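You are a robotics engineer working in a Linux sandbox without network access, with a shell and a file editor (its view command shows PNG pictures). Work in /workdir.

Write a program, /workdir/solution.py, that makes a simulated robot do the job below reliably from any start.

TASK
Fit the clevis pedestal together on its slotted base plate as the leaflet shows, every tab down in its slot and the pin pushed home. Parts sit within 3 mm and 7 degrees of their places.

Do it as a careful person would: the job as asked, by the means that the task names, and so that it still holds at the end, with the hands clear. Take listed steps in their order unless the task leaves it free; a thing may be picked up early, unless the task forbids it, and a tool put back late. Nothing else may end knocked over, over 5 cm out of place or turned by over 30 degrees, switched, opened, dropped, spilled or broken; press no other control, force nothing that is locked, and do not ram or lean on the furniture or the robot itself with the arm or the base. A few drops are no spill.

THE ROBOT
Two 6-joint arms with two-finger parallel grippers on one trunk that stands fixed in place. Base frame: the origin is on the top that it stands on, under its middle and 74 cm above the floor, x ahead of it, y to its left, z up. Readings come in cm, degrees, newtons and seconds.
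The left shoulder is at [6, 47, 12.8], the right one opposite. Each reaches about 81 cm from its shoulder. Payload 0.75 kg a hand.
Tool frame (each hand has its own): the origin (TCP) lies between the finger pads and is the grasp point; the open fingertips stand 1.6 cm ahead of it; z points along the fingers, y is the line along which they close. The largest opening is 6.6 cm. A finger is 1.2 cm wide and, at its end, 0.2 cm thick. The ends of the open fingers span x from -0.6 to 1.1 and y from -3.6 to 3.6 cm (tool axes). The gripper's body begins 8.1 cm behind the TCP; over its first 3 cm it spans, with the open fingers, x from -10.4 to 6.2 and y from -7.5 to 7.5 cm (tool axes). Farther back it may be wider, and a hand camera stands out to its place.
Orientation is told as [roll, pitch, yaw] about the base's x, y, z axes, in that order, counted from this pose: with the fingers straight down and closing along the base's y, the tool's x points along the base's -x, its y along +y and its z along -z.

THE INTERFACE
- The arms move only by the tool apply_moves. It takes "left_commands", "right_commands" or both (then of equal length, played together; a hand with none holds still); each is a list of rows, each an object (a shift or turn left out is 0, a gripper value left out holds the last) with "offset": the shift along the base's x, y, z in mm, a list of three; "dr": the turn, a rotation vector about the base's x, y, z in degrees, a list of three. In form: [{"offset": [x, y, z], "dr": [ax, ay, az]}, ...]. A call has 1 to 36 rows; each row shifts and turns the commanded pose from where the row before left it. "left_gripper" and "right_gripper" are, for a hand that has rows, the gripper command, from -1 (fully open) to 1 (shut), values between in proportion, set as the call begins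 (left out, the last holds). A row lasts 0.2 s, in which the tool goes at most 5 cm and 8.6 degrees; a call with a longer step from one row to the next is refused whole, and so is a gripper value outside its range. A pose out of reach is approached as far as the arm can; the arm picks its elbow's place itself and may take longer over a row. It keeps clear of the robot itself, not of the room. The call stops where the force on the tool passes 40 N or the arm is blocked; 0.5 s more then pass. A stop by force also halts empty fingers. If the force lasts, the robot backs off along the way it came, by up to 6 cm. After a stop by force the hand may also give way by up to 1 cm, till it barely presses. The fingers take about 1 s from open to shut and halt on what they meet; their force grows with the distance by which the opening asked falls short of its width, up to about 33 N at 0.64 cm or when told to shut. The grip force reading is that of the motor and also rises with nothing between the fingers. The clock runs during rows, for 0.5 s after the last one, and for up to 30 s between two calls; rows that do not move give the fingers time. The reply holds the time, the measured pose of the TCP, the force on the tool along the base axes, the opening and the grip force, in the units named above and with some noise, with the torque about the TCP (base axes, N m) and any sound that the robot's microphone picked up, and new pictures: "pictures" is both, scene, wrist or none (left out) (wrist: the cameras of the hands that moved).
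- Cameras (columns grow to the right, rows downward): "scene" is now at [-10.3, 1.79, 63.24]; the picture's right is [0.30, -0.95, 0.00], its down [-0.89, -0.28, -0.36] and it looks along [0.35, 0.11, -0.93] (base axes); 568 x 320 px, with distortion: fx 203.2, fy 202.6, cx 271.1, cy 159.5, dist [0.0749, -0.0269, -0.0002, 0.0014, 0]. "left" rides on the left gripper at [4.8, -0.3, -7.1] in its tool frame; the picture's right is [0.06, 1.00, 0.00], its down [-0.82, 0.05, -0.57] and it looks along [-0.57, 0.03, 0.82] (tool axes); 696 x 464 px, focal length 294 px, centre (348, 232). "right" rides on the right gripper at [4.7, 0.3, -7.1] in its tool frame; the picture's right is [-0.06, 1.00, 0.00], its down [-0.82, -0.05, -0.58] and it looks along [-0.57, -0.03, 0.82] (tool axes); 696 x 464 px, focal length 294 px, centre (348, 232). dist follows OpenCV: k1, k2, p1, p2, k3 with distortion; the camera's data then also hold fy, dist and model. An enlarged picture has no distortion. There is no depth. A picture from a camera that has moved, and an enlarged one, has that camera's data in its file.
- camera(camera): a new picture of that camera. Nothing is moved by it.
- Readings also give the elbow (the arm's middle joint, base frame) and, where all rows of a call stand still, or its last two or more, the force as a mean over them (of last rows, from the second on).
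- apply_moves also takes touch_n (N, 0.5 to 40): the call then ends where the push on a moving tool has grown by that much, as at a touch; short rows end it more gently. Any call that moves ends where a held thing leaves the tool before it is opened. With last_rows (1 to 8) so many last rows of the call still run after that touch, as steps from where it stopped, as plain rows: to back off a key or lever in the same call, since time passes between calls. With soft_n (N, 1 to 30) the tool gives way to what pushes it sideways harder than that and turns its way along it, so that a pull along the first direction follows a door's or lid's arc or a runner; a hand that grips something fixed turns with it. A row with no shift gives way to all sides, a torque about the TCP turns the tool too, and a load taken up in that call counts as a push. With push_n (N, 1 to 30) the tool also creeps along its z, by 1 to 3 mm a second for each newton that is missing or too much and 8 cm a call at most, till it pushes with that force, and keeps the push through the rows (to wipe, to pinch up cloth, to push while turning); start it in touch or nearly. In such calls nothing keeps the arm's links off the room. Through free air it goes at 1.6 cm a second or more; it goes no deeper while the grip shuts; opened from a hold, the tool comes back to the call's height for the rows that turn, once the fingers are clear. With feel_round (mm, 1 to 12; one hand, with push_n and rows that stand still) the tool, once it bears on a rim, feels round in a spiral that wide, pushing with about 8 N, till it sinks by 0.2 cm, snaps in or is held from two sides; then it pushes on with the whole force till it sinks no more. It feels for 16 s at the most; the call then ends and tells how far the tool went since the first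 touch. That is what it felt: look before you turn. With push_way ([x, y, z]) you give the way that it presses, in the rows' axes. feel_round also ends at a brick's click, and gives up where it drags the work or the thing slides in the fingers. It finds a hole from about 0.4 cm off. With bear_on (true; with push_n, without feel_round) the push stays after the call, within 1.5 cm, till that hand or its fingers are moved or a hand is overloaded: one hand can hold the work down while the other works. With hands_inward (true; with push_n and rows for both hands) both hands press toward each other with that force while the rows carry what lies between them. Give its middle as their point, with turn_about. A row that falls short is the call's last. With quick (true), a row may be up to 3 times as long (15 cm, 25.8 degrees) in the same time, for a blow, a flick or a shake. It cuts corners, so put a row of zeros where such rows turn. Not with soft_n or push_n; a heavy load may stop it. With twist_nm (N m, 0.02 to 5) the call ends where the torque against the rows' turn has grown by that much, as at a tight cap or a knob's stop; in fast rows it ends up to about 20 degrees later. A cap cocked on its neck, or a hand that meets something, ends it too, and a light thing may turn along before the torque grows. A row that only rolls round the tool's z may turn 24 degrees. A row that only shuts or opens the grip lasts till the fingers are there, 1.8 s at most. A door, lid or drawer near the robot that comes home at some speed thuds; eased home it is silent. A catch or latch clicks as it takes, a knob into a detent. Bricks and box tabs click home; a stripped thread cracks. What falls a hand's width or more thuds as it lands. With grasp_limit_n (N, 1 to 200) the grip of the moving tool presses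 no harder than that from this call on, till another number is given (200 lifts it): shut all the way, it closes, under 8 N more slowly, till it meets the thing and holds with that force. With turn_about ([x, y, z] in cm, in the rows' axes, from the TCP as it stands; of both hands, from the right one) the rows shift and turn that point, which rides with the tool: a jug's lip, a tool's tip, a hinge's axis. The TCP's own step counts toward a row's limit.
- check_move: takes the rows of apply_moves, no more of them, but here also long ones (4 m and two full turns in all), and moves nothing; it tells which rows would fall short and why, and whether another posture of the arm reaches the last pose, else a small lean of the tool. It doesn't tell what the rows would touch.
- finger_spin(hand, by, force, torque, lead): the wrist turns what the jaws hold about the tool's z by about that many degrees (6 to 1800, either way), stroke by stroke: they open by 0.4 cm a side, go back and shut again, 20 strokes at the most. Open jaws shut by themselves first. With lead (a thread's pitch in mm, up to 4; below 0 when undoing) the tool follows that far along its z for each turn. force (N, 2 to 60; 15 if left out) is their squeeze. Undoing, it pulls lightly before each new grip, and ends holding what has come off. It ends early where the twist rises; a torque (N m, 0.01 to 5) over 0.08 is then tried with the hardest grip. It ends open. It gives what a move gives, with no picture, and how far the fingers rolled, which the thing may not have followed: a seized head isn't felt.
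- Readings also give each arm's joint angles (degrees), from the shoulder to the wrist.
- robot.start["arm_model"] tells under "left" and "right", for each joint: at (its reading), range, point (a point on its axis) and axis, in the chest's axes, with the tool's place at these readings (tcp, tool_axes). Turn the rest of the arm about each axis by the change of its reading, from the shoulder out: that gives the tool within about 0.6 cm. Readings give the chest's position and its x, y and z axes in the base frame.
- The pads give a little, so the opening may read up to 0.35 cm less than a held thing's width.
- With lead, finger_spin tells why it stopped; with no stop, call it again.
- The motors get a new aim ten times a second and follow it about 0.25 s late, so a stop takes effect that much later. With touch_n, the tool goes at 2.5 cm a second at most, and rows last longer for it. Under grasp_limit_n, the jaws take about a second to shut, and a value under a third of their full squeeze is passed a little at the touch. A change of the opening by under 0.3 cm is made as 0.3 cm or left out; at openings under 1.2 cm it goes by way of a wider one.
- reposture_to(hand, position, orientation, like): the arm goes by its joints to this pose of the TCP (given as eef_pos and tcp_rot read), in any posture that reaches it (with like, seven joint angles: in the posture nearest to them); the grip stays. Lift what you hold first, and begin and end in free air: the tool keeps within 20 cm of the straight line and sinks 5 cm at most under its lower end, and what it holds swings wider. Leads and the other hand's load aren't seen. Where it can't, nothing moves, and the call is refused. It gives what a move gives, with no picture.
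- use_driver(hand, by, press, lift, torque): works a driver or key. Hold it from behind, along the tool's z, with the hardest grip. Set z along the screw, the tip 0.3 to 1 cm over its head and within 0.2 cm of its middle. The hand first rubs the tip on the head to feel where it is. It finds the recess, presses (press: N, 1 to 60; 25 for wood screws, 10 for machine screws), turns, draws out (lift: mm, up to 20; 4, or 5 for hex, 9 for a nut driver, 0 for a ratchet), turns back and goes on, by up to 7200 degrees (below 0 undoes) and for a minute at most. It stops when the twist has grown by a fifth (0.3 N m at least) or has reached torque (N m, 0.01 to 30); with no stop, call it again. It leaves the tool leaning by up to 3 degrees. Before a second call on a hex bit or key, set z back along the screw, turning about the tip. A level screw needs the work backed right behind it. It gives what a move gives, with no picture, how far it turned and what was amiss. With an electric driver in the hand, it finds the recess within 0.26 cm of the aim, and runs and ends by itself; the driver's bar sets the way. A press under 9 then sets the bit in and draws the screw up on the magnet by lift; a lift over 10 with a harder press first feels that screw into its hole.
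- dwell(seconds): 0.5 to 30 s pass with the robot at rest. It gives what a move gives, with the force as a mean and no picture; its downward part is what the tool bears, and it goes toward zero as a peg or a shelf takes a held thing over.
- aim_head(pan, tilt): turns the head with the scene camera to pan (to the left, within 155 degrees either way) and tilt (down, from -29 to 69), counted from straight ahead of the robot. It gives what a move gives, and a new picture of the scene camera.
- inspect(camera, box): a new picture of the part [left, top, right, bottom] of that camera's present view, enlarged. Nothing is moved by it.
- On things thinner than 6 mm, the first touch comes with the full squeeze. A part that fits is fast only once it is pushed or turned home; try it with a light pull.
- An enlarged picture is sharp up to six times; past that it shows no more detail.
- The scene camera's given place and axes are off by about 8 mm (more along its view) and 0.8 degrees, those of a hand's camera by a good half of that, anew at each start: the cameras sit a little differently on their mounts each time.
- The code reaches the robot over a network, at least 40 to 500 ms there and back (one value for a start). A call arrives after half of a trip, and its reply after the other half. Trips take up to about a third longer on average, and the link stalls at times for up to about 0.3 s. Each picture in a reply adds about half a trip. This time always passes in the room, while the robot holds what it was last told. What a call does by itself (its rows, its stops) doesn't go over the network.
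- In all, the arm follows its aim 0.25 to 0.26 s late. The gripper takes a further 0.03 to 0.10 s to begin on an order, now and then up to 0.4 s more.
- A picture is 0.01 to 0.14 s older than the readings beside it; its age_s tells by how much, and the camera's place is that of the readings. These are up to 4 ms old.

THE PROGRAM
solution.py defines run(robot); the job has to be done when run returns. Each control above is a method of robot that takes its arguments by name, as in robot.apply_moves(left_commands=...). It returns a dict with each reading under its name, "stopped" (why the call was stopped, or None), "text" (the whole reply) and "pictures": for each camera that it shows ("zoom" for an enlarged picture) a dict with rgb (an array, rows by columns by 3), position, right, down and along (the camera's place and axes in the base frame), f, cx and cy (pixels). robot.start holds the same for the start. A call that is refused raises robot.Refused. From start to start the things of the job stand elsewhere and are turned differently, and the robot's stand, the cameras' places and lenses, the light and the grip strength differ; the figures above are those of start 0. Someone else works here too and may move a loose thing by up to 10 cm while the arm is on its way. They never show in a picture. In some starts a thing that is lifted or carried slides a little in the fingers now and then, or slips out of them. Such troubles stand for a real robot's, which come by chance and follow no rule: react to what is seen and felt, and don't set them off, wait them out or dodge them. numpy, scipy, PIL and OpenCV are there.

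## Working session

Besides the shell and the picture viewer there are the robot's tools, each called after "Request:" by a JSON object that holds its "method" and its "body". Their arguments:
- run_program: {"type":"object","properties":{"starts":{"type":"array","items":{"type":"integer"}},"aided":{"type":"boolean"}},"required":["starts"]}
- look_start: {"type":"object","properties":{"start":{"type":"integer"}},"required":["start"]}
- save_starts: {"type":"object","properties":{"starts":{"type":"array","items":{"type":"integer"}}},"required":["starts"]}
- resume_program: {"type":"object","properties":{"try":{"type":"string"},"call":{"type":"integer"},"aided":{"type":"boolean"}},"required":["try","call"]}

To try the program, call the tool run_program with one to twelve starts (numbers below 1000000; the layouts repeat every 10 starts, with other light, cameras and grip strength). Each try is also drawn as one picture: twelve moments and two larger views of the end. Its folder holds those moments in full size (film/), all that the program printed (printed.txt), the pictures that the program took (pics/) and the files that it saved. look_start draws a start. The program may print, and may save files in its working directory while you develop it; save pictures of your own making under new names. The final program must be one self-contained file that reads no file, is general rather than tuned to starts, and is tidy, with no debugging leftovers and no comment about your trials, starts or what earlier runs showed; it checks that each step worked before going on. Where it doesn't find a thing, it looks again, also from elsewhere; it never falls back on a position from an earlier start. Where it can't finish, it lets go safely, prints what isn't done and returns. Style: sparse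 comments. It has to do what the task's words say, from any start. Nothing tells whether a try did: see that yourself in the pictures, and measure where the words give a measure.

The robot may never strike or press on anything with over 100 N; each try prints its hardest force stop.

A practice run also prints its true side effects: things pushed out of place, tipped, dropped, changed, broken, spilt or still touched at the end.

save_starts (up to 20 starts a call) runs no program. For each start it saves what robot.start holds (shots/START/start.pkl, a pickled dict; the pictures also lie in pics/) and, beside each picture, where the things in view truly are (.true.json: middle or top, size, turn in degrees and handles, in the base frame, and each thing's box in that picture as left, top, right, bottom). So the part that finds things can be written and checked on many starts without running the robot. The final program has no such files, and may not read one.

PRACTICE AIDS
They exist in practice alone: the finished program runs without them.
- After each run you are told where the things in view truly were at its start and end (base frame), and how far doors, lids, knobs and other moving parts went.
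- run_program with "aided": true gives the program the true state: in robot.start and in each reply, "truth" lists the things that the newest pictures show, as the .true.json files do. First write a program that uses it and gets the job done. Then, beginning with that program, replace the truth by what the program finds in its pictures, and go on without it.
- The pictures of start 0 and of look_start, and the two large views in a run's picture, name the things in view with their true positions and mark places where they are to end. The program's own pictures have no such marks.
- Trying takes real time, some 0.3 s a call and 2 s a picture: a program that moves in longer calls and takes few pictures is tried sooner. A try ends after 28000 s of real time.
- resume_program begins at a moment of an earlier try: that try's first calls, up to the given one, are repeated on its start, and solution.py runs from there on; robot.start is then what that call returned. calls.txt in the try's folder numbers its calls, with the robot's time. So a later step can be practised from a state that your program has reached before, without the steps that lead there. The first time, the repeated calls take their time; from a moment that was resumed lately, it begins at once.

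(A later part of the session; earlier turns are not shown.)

Request:
{"method": "run_program", "body": {"starts": [50,51,52,53,54,55,56,57,58,59], "aided": true}}

```text
start 50: the program ran to its end; ended at 1470 s after 782 calls; force stops 0; side effects: none; picture: runs/031_start50/film.png
truly, at the start (base frame, cm): slotted base plate middle [18.2, -0.8, 0.3], turned 61.0 degrees; long web middle [14.0, -18.0, 3.7], turned -180.0 degrees; end gusset middle [6.0, 17.7, 3.1], turned 180.0 degrees; clevis lug middle [6.0, 26.8, 3.2], turned -180.0 degrees; long web middle [14.0, -22.5, 3.7], turned -180.0 degrees; end gusset middle [6.0, 22.2, 3.1], turned 180.0 degrees; clevis lug middle [6.0, 31.3, 3.2], turned -180.0 degrees; cross web middle [14.0, -27.0, 3.4], turned -180.0 degrees; cross web middle [14.0, -31.5, 3.4], turned -180.0 degrees; cross web middle [14.0, -36.0, 3.4], turned -180.0 degrees; threaded boss middle [31.6, 7.6, 1.0], turned 75.0 degrees; threaded boss middle [24.7, 23.0, 1.0], turned 62.0 degrees; threaded boss middle [31.2, 27.1, 1.0], turned 91.0 degrees; threaded boss middle [21.1, 41.0, 1.0], turned 56.0 degrees; top plate middle [15.0, 21.5, 2.1], turned 90.0 degrees; clevis pin middle [15.0, 34.0, 2.2], turned 90.0 degrees
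truly, at the end (base frame, cm): slotted base plate middle [18.1, -0.7, 0.3], turned 61.0 degrees; long web middle [19.7, -1.6, 3.1], turned -119.0 degrees; end gusset middle [21.4, 5.2, 2.5], turned 61.0 degrees; clevis lug middle [18.8, 0.4, 8.2], turned -29.0 degrees; long web middle [16.6, 0.1, 3.1], turned -119.0 degrees; end gusset middle [14.9, -6.7, 2.5], turned -119.0 degrees; clevis lug middle [17.6, -1.8, 8.2], turned -29.0 degrees; cross web middle [16.0, -4.7, 2.8], turned -29.0 degrees; cross web middle [18.2, -0.7, 2.8], turned -29.0 degrees; cross web middle [20.3, 3.2, 2.8], turned -29.0 degrees; threaded boss middle [17.7, 8.4, 1.1], turned 64.0 degrees; threaded boss middle [26.1, 3.8, 1.1], turned 113.0 degrees; threaded boss middle [10.2, -5.2, 1.1], turned -42.0 degrees; threaded boss middle [18.6, -9.9, 1.1], turned 3.0 degrees; top plate middle [18.2, -0.7, 5.9], turned 61.0 degrees; clevis pin middle [18.4, -0.3, 8.7], turned 61.0 degrees
Setback: stopped in row 5 (left hand): the held thing left the tool; the commanded pose is now the measured one
The pedestal is fitted together.

start 51: the program ran to its end; ended at 1260 s after 976 calls; force stops 0; side effects: none; picture: runs/031_start51/film.png
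truly, at the start (base frame, cm): slotted base plate middle [13.9, -2.4, 0.3], turned 82.0 degrees; long web middle [14.0, -18.0, 3.7], turned -180.0 degrees; end gusset middle [6.0, 17.7, 3.1], turned 180.0 degrees; clevis lug middle [6.0, 26.8, 3.2], turned -180.0 degrees; long web middle [14.0, -22.5, 3.7], turned -180.0 degrees; end gusset middle [6.0, 22.2, 3.1], turned 180.0 degrees; clevis lug middle [6.0, 31.3, 3.2], turned -180.0 degrees; cross web middle [14.0, -27.0, 3.4], turned -180.0 degrees; cross web middle [14.0, -31.5, 3.4], turned -180.0 degrees; cross web middle [14.0, -36.0, 3.4], turned -180.0 degrees; threaded boss middle [31.3, 18.1, 1.0], turned 98.0 degrees; threaded boss middle [22.6, 19.0, 1.0], turned 89.0 degrees; threaded boss middle [26.2, 26.4, 1.0], turned 114.0 degrees; threaded boss middle [20.1, 39.8, 1.0], turned 91.0 degrees; top plate middle [15.0, 21.5, 2.1], turned 90.0 degrees; clevis pin middle [15.0, 34.0, 2.2], turned 90.0 degrees
truly, at the end (base frame, cm): slotted base plate middle [13.8, -2.6, 0.3], turned 82.0 degrees; long web middle [12.0, -2.3, 3.1], turned -98.0 degrees; end gusset middle [14.7, 4.2, 2.5], turned 82.0 degrees; clevis lug middle [14.0, -1.3, 8.2], turned -8.0 degrees; long web middle [15.6, -2.8, 3.1], turned -98.0 degrees; end gusset middle [12.8, -9.3, 2.5], turned -99.0 degrees; clevis lug middle [13.6, -3.8, 8.2], turned -8.0 degrees; cross web middle [13.1, -7.0, 2.8], turned 172.0 degrees; cross web middle [13.8, -2.6, 2.8], turned 172.0 degrees; cross web middle [14.4, 1.9, 2.8], turned 172.0 degrees; threaded boss middle [10.2, 5.8, 1.1], turned 67.0 degrees; threaded boss middle [19.6, 4.5, 1.1], turned 21.0 degrees; threaded boss middle [17.4, -11.0, 1.1], turned 114.0 degrees; threaded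 boss middle [7.9, -9.6, 1.1], turned 143.0 degrees; top plate middle [13.8, -2.5, 5.9], turned 82.0 degrees; clevis pin middle [13.9, -2.0, 8.7], turned 82.0 degrees
The pedestal is fitted together.

start 52: the program ran to its end; ended at 1521 s after 1130 calls; force stops 0; side effects: none; picture: runs/031_start52/film.png
truly, at the start (base frame, cm): slotted base plate middle [14.3, -4.5, 0.3], turned 88.0 degrees; long web middle [14.0, -18.0, 3.7], turned -180.0 degrees; end gusset middle [6.0, 17.7, 3.1], turned -180.0 degrees; clevis lug middle [6.0, 26.8, 3.2], turned -180.0 degrees; long web middle [14.0, -22.5, 3.7], turned -180.0 degrees; end gusset middle [6.0, 22.2, 3.1], turned -180.0 degrees; clevis lug middle [6.0, 31.3, 3.2], turned -180.0 degrees; cross web middle [14.0, -27.0, 3.4], turned -180.0 degrees; cross web middle [14.0, -31.5, 3.4], turned -180.0 degrees; cross web middle [14.0, -36.0, 3.4], turned -180.0 degrees; threaded boss middle [19.2, 8.7, 1.0], turned 89.0 degrees; threaded boss middle [26.5, 10.7, 1.0], turned 106.0 degrees; threaded boss middle [31.9, 19.2, 1.0], turned 102.0 degrees; threaded boss middle [25.5, 25.7, 1.0], turned 127.0 degrees; top plate middle [13.2, 22.1, 2.1], turned 89.0 degrees; clevis pin middle [14.9, 34.0, 2.2], turned 90.0 degrees
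truly, at the end (base frame, cm): slotted base plate middle [14.3, -4.7, 0.3], turned 88.0 degrees; long web middle [12.5, -4.6, 3.1], turned -92.0 degrees; end gusset middle [14.6, 2.2, 2.5], turned 88.0 degrees; clevis lug middle [14.3, -3.4, 8.2], turned 178.0 degrees; long web middle [16.1, -4.8, 3.1], turned -92.0 degrees; end gusset middle [14.0, -11.4, 2.5], turned -93.0 degrees; clevis lug middle [14.2, -6.0, 8.2], turned -2.0 degrees; cross web middle [14.1, -9.2, 2.8], turned 178.0 degrees; cross web middle [14.3, -4.7, 2.8], turned 178.0 degrees; cross web middle [14.5, -0.2, 2.8], turned 177.0 degrees; threaded boss middle [19.4, 2.9, 1.1], turned 31.0 degrees; threaded boss middle [9.8, 3.3, 1.1], turned 118.0 degrees; threaded boss middle [9.1, -12.3, 1.1], turned 29.0 degrees; threaded boss middle [18.7, -12.6, 1.1], turned 99.0 degrees; top plate middle [14.3, -4.7, 5.9], turned 88.0 degrees; clevis pin middle [14.3, -4.2, 8.7], turned 88.0 degrees
Setback: no clear way for the right hand
Setback: no clear way for the right hand
The pedestal is fitted together.

start 53: the program ran to its end; ended at 1148 s after 682 calls; force stops 0; side effects: none; picture: runs/031_start53/film.png
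truly, at the start (base frame, cm): slotted base plate middle [14.4, 0.1, 0.3], turned 82.0 degrees; long web middle [14.0, -18.0, 3.7], turned -180.0 degrees; end gusset middle [6.0, 17.7, 3.1], turned 180.0 degrees; clevis lug middle [6.0, 26.8, 3.2], turned -180.0 degrees; long web middle [14.0, -22.5, 3.7], turned -180.0 degrees; end gusset middle [6.0, 22.2, 3.1], turned 180.0 degrees; clevis lug middle [6.0, 31.3, 3.2], turned -180.0 degrees; cross web middle [14.0, -27.0, 3.4], turned -180.0 degrees; cross web middle [14.0, -31.5, 3.4], turned -180.0 degrees; cross web middle [14.0, -36.0, 3.4], turned -180.0 degrees; threaded boss middle [24.8, 14.4, 1.0], turned 91.0 degrees; threaded boss middle [28.2, 21.5, 1.0], turned 101.0 degrees; threaded boss middle [28.6, 26.0, 1.0], turned 109.0 degrees; threaded boss middle [31.3, 31.8, 1.0], turned 77.0 degrees; top plate middle [14.6, 21.9, 2.1], turned 92.0 degrees; clevis pin middle [15.0, 34.0, 2.2], turned 90.0 degrees
truly, at the end (base frame, cm): slotted base plate middle [14.4, 0.1, 0.3], turned 82.0 degrees; long web middle [12.7, 0.3, 3.1], turned -98.0 degrees; end gusset middle [15.4, 6.8, 2.5], turned 81.0 degrees; clevis lug middle [14.7, 1.3, 8.2], turned -8.0 degrees; long web middle [16.2, -0.2, 3.1], turned -98.0 degrees; end gusset middle [13.4, -6.7, 2.5], turned -98.0 degrees; clevis lug middle [14.3, -1.2, 8.2], turned -8.0 degrees; cross web middle [13.8, -4.4, 2.8], turned 172.0 degrees; cross web middle [14.5, 0.0, 2.8], turned 172.0 degrees; cross web middle [15.1, 4.5, 2.8], turned 172.0 degrees; threaded boss middle [10.8, 8.5, 1.1], turned 78.0 degrees; threaded boss middle [20.3, 7.0, 1.1], turned 18.0 degrees; threaded boss middle [18.1, -8.4, 1.1], turned 99.0 degrees; threaded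 boss middle [8.6, -7.0, 1.1], turned -57.0 degrees; top plate middle [14.5, 0.0, 5.9], turned 82.0 degrees; clevis pin middle [14.6, 0.5, 8.7], turned 82.0 degrees
Setback: the threaded boss is not where it was
The pedestal is fitted together.

start 54: the program ran to its end; ended at 953 s after 663 calls; force stops 0; side effects: none; picture: runs/031_start54/film.png
truly, at the start (base frame, cm): slotted base plate middle [18.1, -0.6, 0.3], turned 84.0 degrees; long web middle [14.0, -18.0, 3.7], turned -180.0 degrees; end gusset middle [6.0, 17.7, 3.1], turned 180.0 degrees; clevis lug middle [6.0, 26.8, 3.2], turned -180.0 degrees; long web middle [14.0, -22.5, 3.7], turned -180.0 degrees; end gusset middle [6.0, 22.2, 3.1], turned 180.0 degrees; clevis lug middle [6.0, 31.3, 3.2], turned -180.0 degrees; cross web middle [14.0, -27.0, 3.4], turned -180.0 degrees; cross web middle [14.0, -31.5, 3.4], turned -180.0 degrees; cross web middle [14.0, -36.0, 3.4], turned -180.0 degrees; threaded boss middle [29.7, 12.1, 1.0], turned 87.0 degrees; threaded boss middle [30.8, 22.3, 1.0], turned 58.0 degrees; threaded boss middle [24.1, 21.7, 1.0], turned 127.0 degrees; threaded boss middle [25.2, 29.2, 1.0], turned 76.0 degrees; top plate middle [15.0, 21.5, 2.1], turned 90.0 degrees; clevis pin middle [15.0, 34.0, 2.2], turned 90.0 degrees
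truly, at the end (base frame, cm): slotted base plate middle [18.1, -0.6, 0.3], turned 84.0 degrees; long web middle [16.3, -0.4, 3.1], turned -97.0 degrees; end gusset middle [18.9, 6.1, 2.5], turned 84.0 degrees; clevis lug middle [18.2, 0.6, 8.2], turned -7.0 degrees; long web middle [19.9, -0.8, 3.1], turned -97.0 degrees; end gusset middle [17.3, -7.4, 2.5], turned -96.0 degrees; clevis lug middle [17.9, -1.9, 8.2], turned -7.0 degrees; cross web middle [17.6, -5.1, 2.8], turned 174.0 degrees; cross web middle [18.1, -0.6, 2.8], turned 174.0 degrees; cross web middle [18.6, 3.8, 2.8], turned 174.0 degrees; threaded boss middle [14.2, 7.6, 1.1], turned 78.0 degrees; threaded boss middle [12.4, -7.8, 1.1], turned -6.0 degrees; threaded boss middle [23.8, 6.6, 1.1], turned 58.0 degrees; threaded boss middle [22.0, -9.0, 1.1], turned 55.0 degrees; top plate middle [18.1, -0.7, 5.9], turned 83.0 degrees; clevis pin middle [18.1, -0.1, 8.7], turned 84.0 degrees
The pedestal is fitted together.

start 55: the program ran to its end; ended at 2397 s after 1082 calls; force stops 0; side effects: ped pin on the floor; picture: runs/031_start55/film.png
truly, at the start (base frame, cm): slotted base plate middle [15.5, 1.6, 0.3], turned 82.0 degrees; long web middle [14.0, -18.0, 3.7], turned -180.0 degrees; end gusset middle [6.0, 17.7, 3.1], turned 180.0 degrees; clevis lug middle [6.0, 26.8, 3.2], turned -180.0 degrees; long web middle [14.0, -22.5, 3.7], turned -180.0 degrees; end gusset middle [6.0, 22.2, 3.1], turned 180.0 degrees; clevis lug middle [6.0, 31.3, 3.2], turned -180.0 degrees; cross web middle [14.0, -27.0, 3.4], turned -180.0 degrees; cross web middle [14.0, -31.5, 3.4], turned -180.0 degrees; cross web middle [14.0, -36.0, 3.4], turned -180.0 degrees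; threaded boss middle [27.3, 9.1, 1.0], turned 116.0 degrees; threaded boss middle [23.1, 24.0, 1.0], turned 65.0 degrees; threaded boss middle [29.7, 22.9, 1.0], turned 54.0 degrees; threaded boss middle [22.9, 30.9, 1.0], turned 98.0 degrees; top plate middle [13.2, 22.0, 2.1], turned 90.0 degrees; clevis pin middle [15.0, 34.0, 2.2], turned 90.0 degrees
truly, at the end (base frame, cm): slotted base plate middle [15.5, 1.6, 0.3], turned 82.0 degrees; long web middle [13.7, 1.9, 3.1], turned -98.0 degrees; end gusset middle [16.4, 8.3, 2.5], turned 83.0 degrees; clevis lug middle [15.7, 2.9, 8.2], turned -7.0 degrees; long web middle [17.3, 1.4, 3.1], turned -98.0 degrees; end gusset middle [14.6, -5.1, 2.5], turned -98.0 degrees; clevis lug middle [15.3, 0.4, 8.2], turned -7.0 degrees; cross web middle [14.9, -2.8, 2.8], turned 172.0 degrees; cross web middle [15.5, 1.6, 2.8], turned 172.0 degrees; cross web middle [16.1, 6.1, 2.8], turned -7.0 degrees; threaded boss middle [11.7, 10.0, 1.1], turned 105.0 degrees; threaded boss middle [21.2, 8.8, 1.1], turned -3.0 degrees; threaded boss middle [19.2, -6.8, 1.1], turned 54.0 degrees; threaded boss middle [9.7, -5.5, 1.1], turned -7.0 degrees; top plate middle [15.5, 1.6, 5.9], turned 83.0 degrees
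Setback: stopped in row 16 (left hand): the held thing left the tool; the commanded pose is now the measured one
Not done: 1 x clevis pin not fitted.

start 56: the program ran to its end; ended at 1006 s after 777 calls; force stops 0; side effects: none; picture: runs/031_start56/film.png
truly, at the start (base frame, cm): slotted base plate middle [16.2, -2.0, 0.3], turned 96.0 degrees; long web middle [19.0, -18.0, 3.7], turned -180.0 degrees; end gusset middle [11.0, 17.7, 3.1], turned 180.0 degrees; clevis lug middle [11.0, 26.8, 3.2], turned -180.0 degrees; long web middle [19.0, -22.5, 3.7], turned -180.0 degrees; end gusset middle [11.0, 22.2, 3.1], turned 180.0 degrees; clevis lug middle [11.0, 31.3, 3.2], turned -180.0 degrees; cross web middle [19.0, -27.0, 3.4], turned -180.0 degrees; cross web middle [19.0, -31.5, 3.4], turned -180.0 degrees; cross web middle [19.0, -36.0, 3.4], turned -180.0 degrees; threaded boss middle [29.0, 12.3, 1.0], turned 107.0 degrees; threaded boss middle [29.8, 18.7, 1.0], turned 68.0 degrees; threaded boss middle [28.1, 26.9, 1.0], turned 76.0 degrees; threaded boss middle [25.1, 41.1, 1.0], turned 122.0 degrees; top plate middle [20.0, 21.5, 2.1], turned 90.0 degrees; clevis pin middle [20.0, 34.0, 2.2], turned 90.0 degrees
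truly, at the end (base frame, cm): slotted base plate middle [16.2, -2.0, 0.3], turned 96.0 degrees; long web middle [14.4, -2.3, 3.1], turned -84.0 degrees; end gusset middle [15.4, 4.7, 2.5], turned 96.0 degrees; clevis lug middle [16.1, -0.7, 8.2], turned -174.0 degrees; long web middle [18.0, -1.9, 3.1], turned -84.0 degrees; end gusset middle [17.0, -8.8, 2.5], turned -83.0 degrees; clevis lug middle [16.4, -3.3, 8.2], turned -174.0 degrees; cross web middle [16.8, -6.5, 2.8], turned -174.0 degrees; cross web middle [16.2, -2.0, 2.8], turned -174.0 degrees; cross web middle [15.7, 2.4, 2.8], turned -174.0 degrees; threaded boss middle [20.1, 6.2, 1.1], turned 47.0 degrees; threaded boss middle [10.5, 5.2, 1.1], turned 95.0 degrees; threaded boss middle [12.3, -10.4, 1.1], turned 21.0 degrees; threaded boss middle [21.9, -9.3, 1.1], turned 77.0 degrees; top plate middle [16.3, -2.0, 5.9], turned 96.0 degrees; clevis pin middle [16.2, -1.5, 8.7], turned 96.0 degrees
Setback: no clear way for the right hand
Setback: no clear way for the right hand
The pedestal is fitted together.

start 57: the program ran to its end; ended at 2307 s after 1163 calls; force stops 5, the hardest at 42 N; side effects: ped gusset is still touched; picture: runs/031_start57/film.png
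truly, at the start (base frame, cm): slotted base plate middle [16.5, -0.9, 0.3], turned 75.0 degrees; long web middle [14.0, -18.0, 3.7], turned -180.0 degrees; end gusset middle [6.0, 17.7, 3.1], turned 180.0 degrees; clevis lug middle [6.0, 26.8, 3.2], turned -180.0 degrees; long web middle [14.0, -22.5, 3.7], turned -180.0 degrees; end gusset middle [6.0, 22.2, 3.1], turned 180.0 degrees; clevis lug middle [6.0, 31.3, 3.2], turned -180.0 degrees; cross web middle [14.0, -27.0, 3.4], turned -180.0 degrees; cross web middle [14.0, -31.5, 3.4], turned -180.0 degrees; cross web middle [14.0, -36.0, 3.4], turned -180.0 degrees; threaded boss middle [30.4, 12.4, 1.0], turned 82.0 degrees; threaded boss middle [31.4, 17.4, 1.0], turned 102.0 degrees; threaded boss middle [31.3, 23.4, 1.0], turned 67.0 degrees; threaded boss middle [23.5, 26.4, 1.0], turned 73.0 degrees; top plate middle [14.8, 21.9, 2.1], turned 90.0 degrees; clevis pin middle [15.0, 34.0, 2.2], turned 90.0 degrees
truly, at the end (base frame, cm): slotted base plate middle [16.6, -0.6, 0.3], turned 74.0 degrees; long web middle [18.3, -1.1, 3.1], turned -106.0 degrees; end gusset middle [18.4, 5.9, 2.5], turned 74.0 degrees; clevis lug middle [17.3, 2.2, 8.8], turned -17.0 degrees; long web middle [14.8, -0.1, 3.1], turned -106.0 degrees; end gusset middle [14.4, -8.8, 4.4], turned -106.0 degrees; clevis lug middle [16.6, -0.3, 8.8], turned -17.0 degrees; cross web middle [15.3, -4.9, 2.8], turned -16.0 degrees; cross web middle [16.5, -0.6, 2.8], turned -16.0 degrees; cross web middle [17.8, 3.7, 2.8], turned -16.0 degrees; threaded boss middle [14.1, 8.2, 1.1], turned 58.0 degrees; threaded boss middle [23.3, 5.6, 1.1], turned 15.0 degrees; threaded boss middle [19.1, -9.4, 1.1], turned 40.0 degrees;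 threaded boss middle [9.8, -6.8, 1.1], turned -25.0 degrees; top plate middle [17.0, 1.0, 6.5], turned 73.0 degrees; clevis pin middle [17.1, 1.4, 9.3], turned 74.0 degrees
Setback: stopped in row 9 (right hand): the force on the tool passed its limit at 42 N (the readings are from after the stop); the commanded pose is now the measured one
Setback: stopped in row 8 (right hand): the force on the tool passed its limit at 42 N (the readings are from after the stop); the commanded pose is now the measured one
Setback: stopped in row 8 (right hand): the force on the tool passed its limit at 42 N (the readings are from after the stop); the commanded pose is now the measured one
Setback: stopped in row 7 (right hand): the force on the tool passed its limit at 41 N (the readings are from after the stop); the commanded pose is now the measured one
Setback: stopped in row 9 (right hand): the force on the tool passed its limit at 41 N (the readings are from after the stop); the commanded pose is now the measured one
Setback: no hand can press the long web home
Setback: no hand can press the long web home
Setback: no hand can press the long web home
Setback: no grip suits the top plate
Setback: no hand can press the long web home
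Setback: no hand can press the long web home
Setback: no hand can press the long web home
Setback: no grip suits the top plate
Setback: no hand can press the long web home
Setback: the base plate is not where it was
Setback: the base plate is not where it was
Setback: the end gusset has slid too far in the fingers
Setback: no clear way for the right hand
Setback: no clear way for the right hand
Setback: no clear way for the right hand
Setback: no clear way for the right hand
Setback: no clear way for the right hand
Setback: no clear way for the right hand
Setback: no clear way for the right hand
Setback: no clear way for the right hand
Setback: no clear way for the right hand
Setback: no clear way for the right hand
Setback: no clear way for the right hand
Setback: no clear way for the right hand
Setback: no clear way for the right hand
Setback: no clear way for the right hand
Setback: no clear way for the right hand
Not done: 1 x end gusset not fitted, 1 x clevis pin not fitted, a cross web not home.

start 58: the program ran to its end; ended at 1453 s after 854 calls; force stops 0; side effects: none; picture: runs/031_start58/film.png
truly, at the start (base frame, cm): slotted base plate middle [17.3, -2.3, 0.3], turned 90.0 degrees; long web middle [14.0, -18.0, 3.7], turned -180.0 degrees; end gusset middle [6.0, 17.7, 3.1], turned 180.0 degrees; clevis lug middle [6.0, 26.8, 3.2], turned -180.0 degrees; long web middle [14.0, -22.5, 3.7], turned -180.0 degrees; end gusset middle [6.0, 22.2, 3.1], turned 180.0 degrees; clevis lug middle [6.0, 31.3, 3.2], turned -180.0 degrees; cross web middle [14.0, -27.0, 3.4], turned -180.0 degrees; cross web middle [14.0, -31.5, 3.4], turned -180.0 degrees; cross web middle [14.0, -36.0, 3.4], turned -180.0 degrees; threaded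 boss middle [27.9, 9.4, 1.0], turned 68.0 degrees; threaded boss middle [30.4, 19.2, 1.0], turned 70.0 degrees; threaded boss middle [25.0, 23.6, 1.0], turned 84.0 degrees; threaded boss middle [25.5, 35.1, 1.0], turned 118.0 degrees; top plate middle [13.6, 21.7, 2.1], turned 84.0 degrees; clevis pin middle [15.0, 34.0, 2.2], turned 90.0 degrees
truly, at the end (base frame, cm): slotted base plate middle [17.3, -2.3, 0.3], turned 90.0 degrees; long web middle [15.5, -2.3, 3.1], turned -90.0 degrees; end gusset middle [17.3, 4.5, 2.5], turned 90.0 degrees; clevis lug middle [17.4, -1.0, 8.2], turned 0.0 degrees; long web middle [19.1, -2.3, 3.1], turned -90.0 degrees; end gusset middle [17.2, -9.1, 2.5], turned -90.0 degrees; clevis lug middle [17.3, -3.6, 8.2], turned 0.0 degrees; cross web middle [17.3, -6.8, 2.8], turned 180.0 degrees; cross web middle [17.3, -2.3, 2.8], turned 180.0 degrees; cross web middle [17.3, 2.2, 2.8], turned 180.0 degrees; threaded boss middle [12.5, 5.6, 1.1], turned 61.0 degrees; threaded boss middle [22.1, 5.5, 1.1], turned -3.0 degrees; threaded boss middle [12.4, -10.1, 1.1], turned 34.0 degrees; threaded boss middle [22.0, -10.2, 1.1], turned 92.0 degrees; top plate middle [17.3, -2.3, 5.9], turned 90.0 degrees; clevis pin middle [17.3, -1.8, 8.7], turned 90.0 degrees
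Setback: stopped in row 5 (left hand): the held thing left the tool; the commanded pose is now the measured one
Setback: no clear way for the right hand
The pedestal is fitted together.

start 59: the program ran to its end; ended at 916 s after 623 calls; force stops 0; side effects: none; picture: runs/031_start59/film.png
truly, at the start (base frame, cm): slotted base plate middle [17.5, -1.3, 0.3], turned 76.0 degrees; long web middle [19.0, -18.0, 3.7], turned -180.0 degrees; end gusset middle [11.0, 17.7, 3.1], turned 180.0 degrees; clevis lug middle [11.0, 26.8, 3.2], turned -180.0 degrees; long web middle [19.0, -22.5, 3.7], turned -180.0 degrees; end gusset middle [11.0, 22.2, 3.1], turned 180.0 degrees; clevis lug middle [11.0, 31.3, 3.2], turned -180.0 degrees; cross web middle [19.0, -27.0, 3.4], turned -180.0 degrees; cross web middle [19.0, -31.5, 3.4], turned -180.0 degrees; cross web middle [19.0, -36.0, 3.4], turned -180.0 degrees; threaded boss middle [30.0, 17.4, 1.0], turned 71.0 degrees; threaded boss middle [34.5, 18.1, 1.0], turned 130.0 degrees; threaded boss middle [27.4, 26.9, 1.0], turned 85.0 degrees; threaded boss middle [28.8, 40.4, 1.0], turned 53.0 degrees; top plate middle [20.0, 21.5, 2.1], turned 90.0 degrees; clevis pin middle [20.0, 34.0, 2.2], turned 90.0 degrees
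truly, at the end (base frame, cm): slotted base plate middle [17.5, -1.3, 0.3], turned 76.0 degrees; long web middle [15.7, -0.8, 3.1], turned -105.0 degrees; end gusset middle [19.2, 5.3, 2.5], turned 76.0 degrees; clevis lug middle [17.8, 0.0, 8.2], turned 165.0 degrees; long web middle [19.2, -1.7, 3.1], turned -105.0 degrees; end gusset middle [15.8, -7.8, 2.5], turned -104.0 degrees; clevis lug middle [17.2, -2.5, 8.2], turned 166.0 degrees; cross web middle [16.4, -5.6, 2.8], turned 166.0 degrees; cross web middle [17.5, -1.3, 2.8], turned 165.0 degrees; cross web middle [18.6, 3.1, 2.8], turned 165.0 degrees; threaded boss middle [14.7, 7.5, 1.1], turned 47.0 degrees; threaded boss middle [24.1, 5.0, 1.1], turned 42.0 degrees; threaded boss middle [10.9, -7.6, 1.1], turned 26.0 degrees; threaded boss middle [20.2, -10.0, 1.1], turned 1.0 degrees; top plate middle [17.4, -1.2, 5.9], turned 75.0 degrees; clevis pin middle [17.6, -0.8, 8.7], turned 75.0 degrees
The pedestal is fitted together.
```

```bash
cd /workdir; grep -E "==|TROUBLE|STOP|UNSEATED|GONE|hunt" runs/031_start57/log.txt | cut -c1-260 | sed -n 12,50p; echo; grep -nE "==|TROUBLE|STOP|UNSEATED|GONE|hunt|SOUND" runs/031_start55/log.txt | cut -c1-260 | sed -n 14,30p
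```

```text
752 == top plate | l tip[11.  0. -6.] at[143. 207.  31.] z[ 0.  0. -1.] face-90 | l tip[11.  0. -6.] at[156. -19.  69.] z[ 0.  0. -1.] face-105 True
832     STOP apply_moves stopped in row 9 (right hand): the force on the tool passed its limit at 42 N (the readings are from after the stop); the commanded pose is now the measured one
835 TROUBLE stopped in row 9 (right hand): the force on the tool passed its limit at 42 N (the readings are from after the stop); the commanded pose is now the measured one 
857     STOP apply_moves stopped in row 8 (right hand): the force on the tool passed its limit at 42 N (the readings are from after the stop); the commanded pose is now the measured one
860 TROUBLE stopped in row 8 (right hand): the force on the tool passed its limit at 42 N (the readings are from after the stop); the commanded pose is now the measured one 
907     STOP apply_moves stopped in row 8 (right hand): the force on the tool passed its limit at 42 N (the readings are from after the stop); the commanded pose is now the measured one
910 TROUBLE stopped in row 8 (right hand): the force on the tool passed its limit at 42 N (the readings are from after the stop); the commanded pose is now the measured one 
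1022     STOP apply_moves stopped in row 7 (right hand): the force on the tool passed its limit at 41 N (the readings are from after the stop); the commanded pose is now the measured one
1025 TROUBLE stopped in row 7 (right hand): the force on the tool passed its limit at 41 N (the readings are from after the stop); the commanded pose is now the measured one 
1074     STOP apply_moves stopped in row 9 (right hand): the force on the tool passed its limit at 41 N (the readings are from after the stop); the commanded pose is now the measured one
1078 TROUBLE stopped in row 9 (right hand): the force on the tool passed its limit at 41 N (the readings are from after the stop); the commanded pose is now the measured one 
1164   UNSEATED end gusset
1164 == end gusset | r tip[ 5.  0. 12.] at[141. -80.  38.] z[ 0.02  0.33 -0.94] face76 | r tip[ 5.  0. 12.] at[139. -77.  34.] z[ 0.07  0.25 -0.97] face75 True
1193   UNSEATED top plate
1251     STOP apply_moves stopped in row 2 (right hand): it sank and bears again, or is held from two sides; the commanded pose is now the measured one
1272 == top plate | l tip[11.  0.  6.] at[155. -17.  77.] z[-0.02 -0.11 -0.99] face-105 | l tip[11.  0.  6.] at[156. -16.  69.] z[-0.  0. -1.] face-106 True
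1308 TROUBLE no hand can press the long web home 
1320 TROUBLE no hand can press the long web home 
1332 TROUBLE no hand can press the long web home 
1343 TROUBLE no grip suits the top plate 
1357 TROUBLE no hand can press the long web home 
1368 TROUBLE no hand can press the long web home 
1380 TROUBLE no hand can press the long web home 
1391 TROUBLE no grip suits the top plate 
1405 TROUBLE no hand can press the long web home 
1416 == top plate | l tip[11.  0.  5.] at[161. -15. 119.] z[ 0.   -0.01 -1.  ] face-105 | l tip[11.  0.  5.] at[156. -15.  70.] z[-0.01 -0.   -1.  ] face-105 True
1450 == clevis lug | l tip[ 0.  0. 27.] at[ 53. 270.  55.] z[ 0.  0. -1.] face180 | l tip[ 0.  0. 27.] at[166.  10. 105.] z[ 0.  0. -1.] face-16 True
1522 == clevis lug | l tip[ 0.  0. 27.] at[ 53. 315.  55.] z[-0. -0. -1.] face180 | l tip[ 0.  0. 27.] at[159. -16. 105.] z[ 0.  0. -1.] face-16 True
1590 == clevis pin | l tip[-8.  0.  5.] at[145. 313.  33.] z[ 0.   -0.13 -0.99] face-90 | l tip[-8.  0.  5.] at[148. -34.  99.] z[ 0.21 -0.2  -0.96] face-108 True
1754   UNSEATED end gusset
1754 == end gusset | r tip[ 5.  0. 12.] at[139. -77.  38.] z[ 0.09  0.31 -0.95] face74 | r tip[ 5.  0. 12.] at[140. -75.  34.] z[ 0.07  0.25 -0.97] face74 True
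1781   UNSEATED clevis pin
1794 TROUBLE the base plate is not where it was 
1806 TROUBLE the base plate is not where it was 
1954 == end gusset | r tip[ 6. -0. 13.] at[139. -87.  55.] z[ 0.08  0.24 -0.97] face74 | r tip[ 6. -0. 13.] at[139. -76.  35.] z[ 0.05  0.26 -0.97] face75 True
1971 TROUBLE the end gusset has slid too far in the fingers 
1985 TROUBLE no clear way for the right hand 
2005 TROUBLE no clear way for the right hand 
2023 TROUBLE no clear way for the right hand 

297:732 == clevis lug | l tip[ 0.  0. 27.] at[ 52. 311.  54.] z[ 0.  0. -1.] face-180 | l tip[ 0.  0. 27.] at[153.   1. 105.] z[ 0.  0. -1.] face-7 True
319:792 == clevis pin | l tip[-8.  0. -5.] at[144. 309.  33.] z[ 0.   -0.13 -0.99] face-90 | l tip[-8.  0. -5.] at[145. -18.  99.] z[ 0.24 -0.16 -0.96] face-99 True
326:818     STOP apply_moves stopped in row 16 (left hand): the held thing left the tool; the commanded pose is now the measured one
327:818     SOUND ['heard: thud']
328:824 TROUBLE stopped in row 16 (left hand): the held thing left the tool; the commanded pose is now the measured one 
329:824     SOUND ['heard: thud, thud']
340:877   hunt clevis pin 37 0.29 [0.39 0.25 0.28 0.29 0.27] [129.63 174.92  11.83] [-0.02 -0.06  1.  ] 7
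349:943   hunt clevis pin 27 0.31 [0.36 0.26 0.32 0.41 0.21] [129.15 174.52  11.25] [ 0.07 -0.05  1.  ] 6
358:1010   hunt clevis pin 54 0.24 [0.24 0.16 0.34 0.23 0.19] [128.96 256.06  14.57] [-0.13 -0.16  0.98] 1
367:1073   hunt clevis pin 41 0.32 [0.32 0.26 0.34 0.31 0.36] [130.24 172.68   9.8 ] [-0.01 -0.14  0.99] 2
376:1136   hunt clevis pin 32 0.31 [0.29 0.26 0.34 0.34 0.31] [129.97 173.08   9.84] [-0.01 -0.03  1.  ] 2
385:1199   hunt clevis pin 40 0.32 [0.28 0.28 0.33 0.35 0.34] [130.4  173.11  10.05] [-0.01 -0.02  1.  ] 3
394:1266   hunt clevis pin 43 0.32 [0.34 0.31 0.32 0.3  0.34] [130.15 174.85  11.57] [0.   0.12 0.99] 13
403:1332   hunt clevis pin 35 0.24 [0.16 0.26 0.24 0.23 0.28] [140.6  253.82  12.36] [ 0.06 -0.18  0.98] 1
412:1398   hunt clevis pin 25 0.30 [0.35 0.25 0.35 0.42 0.18] [128.75 174.62  11.57] [ 0.06 -0.18  0.98] 6
421:1462   hunt clevis pin 40 0.33 [0.33 0.29 0.36 0.24 0.41] [130.4  172.74   9.68] [0.01 0.11 0.99] 6
430:1525   hunt clevis pin 52 0.35 [0.34 0.29 0.33 0.37 0.4 ] [130.46 172.73   9.62] [ 0.01 -0.04  1.  ] 7
```

```bash
cd /workdir && awk '$1>=752 && $1<=860' runs/031_start57/log.txt | cut -c1-200; ls runs/031_start57 | grep -E "^d0(7[5-9]|8)"; sed -n 319,330p runs/031_start55/log.txt | cut -c1-250
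```

```text
752    register left 0.74 423 [ 0.36  0.43  0.    0.07 -0.38 -0.01]
752    register right 0.72 468 [-0.33 -0.7  -0.62 -0.24 -0.87 -0.11]
752   review threaded boss [ 0.16 -0.23 -0.01  0.01 -0.09 -0.18]
752 == top plate | l tip[11.  0. -6.] at[143. 207.  31.] z[ 0.  0. -1.] face-90 | l tip[11.  0. -6.] at[156. -19.  69.] z[ 0.  0. -1.] face-105 True
752     way left [185. -89. 100.] [178. 207. 100.] [178. 207.  91.]
760     way right [ 115. -171.  200.]
764   spot 0.82 442 [ -3.49   1.91  -0.88   0.11  -0.52 179.86] [-0. -0. -0.]
769   spot 0.85 463 [-0.18 -0.5   0.62 -0.09 -0.18 -0.07] [-0.13 -0.08  0.41]
776   grasp left 55.8 32.8 [ 0.36  0.09  0.11  0.23 -0.17  0.22]
778     way left [139. 210. 100.] [156. -19. 100.] [156. -19.  91.]
784    register left 0.71 243 [-0.33 -0.49  0.02  0.42  1.12 -0.35]
784    register right 0.77 456 [-0.14 -0.2  -0.33 -0.18 -0.03 -0.04]
784   look [0.84 0.76] 869 [-0.12  0.15 -0.17  0.15  0.02  0.21] base [159.3   -6.03  74.61]
788     at [-0.94 -0.23 15.36 -0.17 -0.15 -0.21] [ 1.3 -3.1 -2.9]
790     at [-0.41  0.34 11.8   0.01  0.04  0.27] [ 0.1 -5.1 -1.9]
791     at [ 1.86  0.04  9.68  0.01 -0.36  0.27] [-1.1  2.1 -1.5]
793     at [-0.8  -0.98  9.21 -0.05  0.25 -0.13] [-1.   2.7 -3.3]
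794     at [ 0.97  0.11  8.74  0.03 -0.25 -0.13] [ 0.6 -1.4 -2.5]
796     at [-0.22  0.11  7.91  0.04  0.05 -0.13] [ 0.6 -0.7 -0.8]
798     at [-0.1   0.33  2.59  0.04  0.14  0.06] [ 0.9 -0.7 -0.8]
799     at [-0.41  0.11 -0.17 -0.07  0.05  0.05] [0.9 0.4 0.3]
804    register left 0.76 305 [ 0.63  0.36  0.17 -0.08  0.71  0.28]
804    register right 0.71 387 [-0.89 -0.33 -0.12 -0.32 -0.08 -0.35]
804   review end gusset [-0.34 -0.11  3.3   0.13 -4.46  0.72]
804   review top plate [ 0.01  0.11 -0.04  0.02 -0.16  0.14]
804     retreat left
810     way right [144. -64. 114.]
813     way left [ 60.  72. 165.]
817    register right 0.69 274 [-0.7   0.61  1.41  0.37 -0.55  0.02]
817    register left 0.77 627 [ 1.04  0.14  1.21  0.77 -0.65  0.81]
821   press right 14.0 0.0 [ 0.38  0.61 -0.35] [0.8 0.6 2.9]
822   press right 14.0 6.301456633714402 [-0.58  0.31 -6.16] [-1.1  0.5  4.8]
824   press right 14.0 8.801456633714402 [-0.56  0.32 -6.15] [ 0.2 -1.3  8.2]
826   press right 14.0 11.301456633714402 [-0.33  0.33 -6.12] [-0.8 -5.  15.1]
827   press right 14.0 13.801456633714402 [-0.54  0.32 -6.16] [-2.8 -8.8 21.3]
830   press right 14.0 16.301456633714402 [-0.56  0.2  -6.12] [ -3.1 -14.   29.6]
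832   press right 14.0 18.801456633714402 [-0.58  0.26 -6.13] [ -4.  -16.6  31.1]
832     STOP apply_moves stopped in row 9 (right hand): the force on the tool passed its limit at 42 N (the readings are from after the stop); the commanded pose is now the measured one
835 TROUBLE stopped in row 9 (right hand): the force on the tool passed its limit at 42 N (the readings are from after the stop); the commanded pose is now the measured one 
843     way right [143. -63. 114.]
845    register right 0.69 286 [-0.33 -0.01  0.53 -0.51  0.06 -0.11]
845    register left 0.76 613 [-0.02  0.58  1.08  1.61  1.09  0.84]
848   press right 14.0 0.0 [0.06 0.05 0.19] [0.  0.6 1.3]
850   press right 14.0 6.301456633714402 [-0.71 -0.06 -5.99] [1.  0.5 4.4]
852   press right 14.0 8.801456633714402 [-0.59 -0.13 -5.99] [-0.8 -7.3  8.8]
853   press right 14.0 11.301456633714402 [-0.59 -0.13 -5.99] [-1.5 -9.1 16.1]
855   press right 14.0 13.801456633714402 [-0.73 -0.09 -6.03] [ -2.  -11.4  23.9]
857   press right 14.0 16.301456633714402 [-0.79 -0.16 -5.92] [ -2.6 -15.8  30.6]
857     STOP apply_moves stopped in row 8 (right hand): the force on the tool passed its limit at 42 N (the readings are from after the stop); the commanded pose is now the measured one
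860 TROUBLE stopped in row 8 (right hand): the force on the tool passed its limit at 42 N (the readings are from after the stop); the commanded pose is now the measured one 
d0752_review.jpg
d0764_spot.jpg
d0769_spot.jpg
d0784_look.jpg
d0804_review.jpg
792 == clevis pin | l tip[-8.  0. -5.] at[144. 309.  33.] z[ 0.   -0.13 -0.99] face-90 | l tip[-8.  0. -5.] at[145. -18.  99.] z[ 0.24 -0.16 -0.96] face-99 True
792     way left [179. 317. 105.] [179. 317.  93.]
803     way right [239. -81. 153.]
806   spot 0.85 119 [-0.06  0.2   0.92 -0.03  0.6   0.26] [0.   0.01 0.03]
809   spot 0.88 133 [-0.26 -0.23  0.2   0.01 -0.12 -0.17] [-0.07  0.04  0.44]
816   grasp left 23.0 32.9 [ 0.55 -0.55 -0.2  -0.06 -0.1  -0.31]
818     way left [143. 309. 152.] [138. -81. 152.] [138. -81.  99.]
818     STOP apply_moves stopped in row 16 (left hand): the held thing left the tool; the commanded pose is now the measured one
818     SOUND ['heard: thud']
824 TROUBLE stopped in row 16 (left hand): the held thing left the tool; the commanded pose is now the measured one 
824     SOUND ['heard: thud, thud']
831     way left [300. 300. 190.]
```

View /workdir/runs/031_start57/d0804_review.jpg

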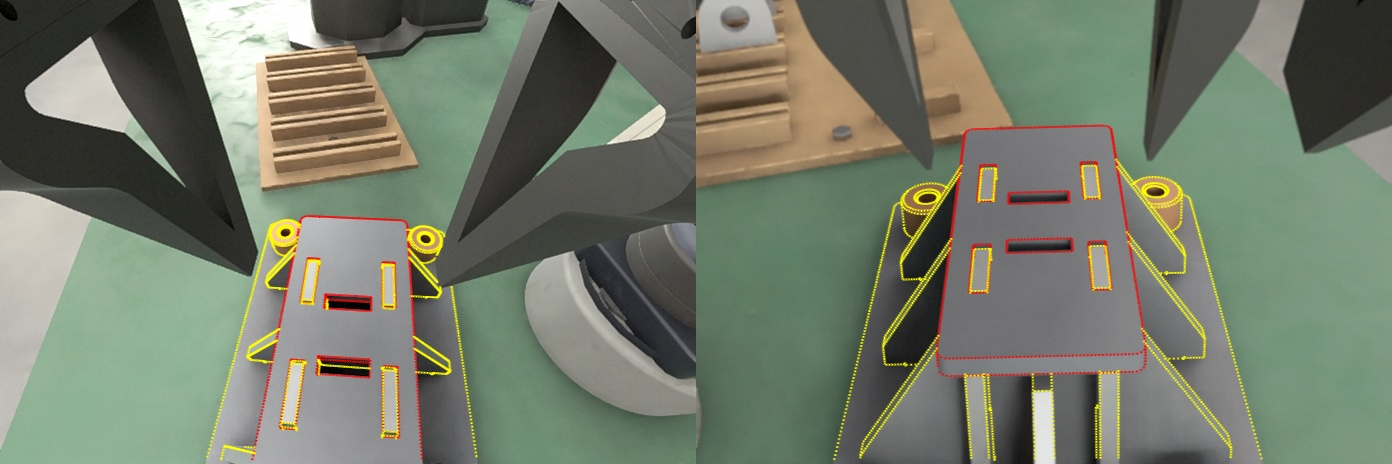

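```bash
cd /workdir && grep -nE "gusset" runs/031_start57/log.txt | cut -c1-200 | head -20; awk '$1>=400 && $1<=560' runs/031_start57/log.txt | cut -c1-200 | tail -32
```

```text
124:390 == end gusset | l tip[ 5.  0. 12.] at[ 49. 179.  40.] z[ 0.26 -0.   -0.97] face-0 | l tip[ 5.  0. 12.] at[178.  66.  34.] z[-0.07 -0.25 -0.97] face-105 True
143:454   review end gusset [ 0.17  0.02  0.05  0.08 -0.56 -0.42]
144:454 == end gusset | l tip[ 8.  0. 10.] at[ 45. 224.  38.] z[ 0. -0. -1.] face-180 | l tip[ 8.  0. 10.] at[139. -81.  32.] z[ 0.  0. -1.] face-105 True
167:534   review end gusset [ 0.17  0.39 -0.04  1.06 -0.11  1.58]
276:804   review end gusset [-0.34 -0.11  3.3   0.13 -4.46  0.72]
335:968   review end gusset [ 0.36  0.27  2.14  0.63 -7.24  1.18]
350:998   review end gusset [-0.03  0.31  2.19  4.17 -5.3   1.99]
398:1134   review end gusset [ 0.11  1.05  2.59  2.71 -8.11  3.32]
413:1164   review end gusset [-0.32 -0.45  4.73  3.6  -3.9   1.72]
414:1164   UNSEATED end gusset
416:1164 == end gusset | r tip[ 5.  0. 12.] at[141. -80.  38.] z[ 0.02  0.33 -0.94] face76 | r tip[ 5.  0. 12.] at[139. -77.  34.] z[ 0.07  0.25 -0.97] face75 True
462:1272   review end gusset [-0.29 -0.2   0.07 -0.42 -0.04 -1.08]
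743:1754   review end gusset [-0.67  0.1   4.35 -0.1  -3.72 -0.27]
744:1754   UNSEATED end gusset
746:1754 == end gusset | r tip[ 5.  0. 12.] at[139. -77.  38.] z[ 0.09  0.31 -0.95] face74 | r tip[ 5.  0. 12.] at[140. -75.  34.] z[ 0.07  0.25 -0.97] face74 True
829:1954 == end gusset | r tip[ 6. -0. 13.] at[139. -87.  55.] z[ 0.08  0.24 -0.97] face74 | r tip[ 6. -0. 13.] at[139. -76.  35.] z[ 0.05  0.26 -0.97] face75 True
835:1971 TROUBLE the end gusset has slid too far in the fingers 
454   review end gusset [ 0.17  0.02  0.05  0.08 -0.56 -0.42]
454 == end gusset | l tip[ 8.  0. 10.] at[ 45. 224.  38.] z[ 0. -0. -1.] face-180 | l tip[ 8.  0. 10.] at[139. -81.  32.] z[ 0.  0. -1.] face-105 True
454     way left [ 45. 189.  98.]
464     way right [ 230. -154.   96.]
466   spot 0.94 109 [-2.39 -0.77  1.37 -0.13  0.36 -0.12] [ 0.02 -0.02  0.07]
470   spot 0.92 90 [-0.54  0.19  0.22 -0.01  0.06  0.07] [-0.35  0.    0.78]
482   grasp left 4.0 33.1 [ 0.11 -0.66 -0.16  0.11 -0.1  -0.12]
484     retreat right
491     way left [ 42. 222. 101.] [150. 222. 101.] [136. -89. 101.] [136. -91.  53.]
506     way right [ 230. -154.   96.]
512    register left 0.79 466 [ 1.49 -1.63  2.44  0.31  1.43  0.12]
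512    register right 0.76 527 [-0.68  1.17 -1.3  -0.35 -2.04 -1.47]
512   look [0.78 0.87] 172 [ 0.45 -0.41  1.51 -0.54 -2.17  0.26] base [159.54  -6.45  74.56]
516     at [-3.78 -0.72 12.87 -0.27 -0.24 -0.1 ] [-1.2  6.7 -1. ]
518     at [ 0.26  0.16  5.2   0.34 -0.45 -0.01] [ 1.3 -9.7 -0.2]
520     at [ 0.62  1.27  8.31  0.15  0.05 -0.01] [ 0.8 -9.5 -0.4]
522     at [ 0.75  0.61 10.38  0.04 -0.15  0.09] [-2.1  7.9 -1.1]
523     at [ 0.47 -0.53 10.    0.04  0.06  0.19] [-1.2  6.5 -0.6]
525     at [ 0.57  0.21  6.95  0.04 -0.34 -0.01] [-0.7  5.4 -0.1]
526     at [-0.13  1.21  6.76  0.36 -0.05 -0.21] [ 0.4 -8.2 -1.1]
528     at [-0.02 -0.04  1.47  0.05  0.16  0.08] [-0.8 -2.6  0.5]
530     at [ 0.03 -0.17 -0.23 -0.06  0.16  0.17] [ 0.6 -5.6  6.5]
534    register left 0.77 373 [ 0.72 -0.63  0.8  -0.41  1.06  0.23]
534    register right 0.80 572 [-0.8   0.72 -0.49 -1.27 -1.25 -0.42]
534   review end gusset [ 0.17  0.39 -0.04  1.06 -0.11  1.58]
534 == threaded boss | l tip[0. 0. 4.] at[301. 124.  26.] z[-0. -0. -1.] face-53 | l tip[0. 0. 4.] at[135.  79.  26.] z[ 0.  0. -1.] face-75 True
534     way left [136. -72. 131.] [274. 102. 131.] [274. 102.  86.]
543     way right [102. -86. 151.]
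548   spot 0.92 223 [ -2.53   2.19  -2.35   0.22  -0.26 120.39] [ 0. -0. -0.]
551   spot 0.86 207 [-0.76 -0.13  0.04 -0.04  0.31  0.95] [-0.59 -0.16 -0.26]
558   grasp left 20.8 33.1 [-0.24  0.33 -0.12 -0.09 -0.    0.08]
560     way left [298. 127.  79.] [135.  79.  79.] [135.  79.  48.]
```

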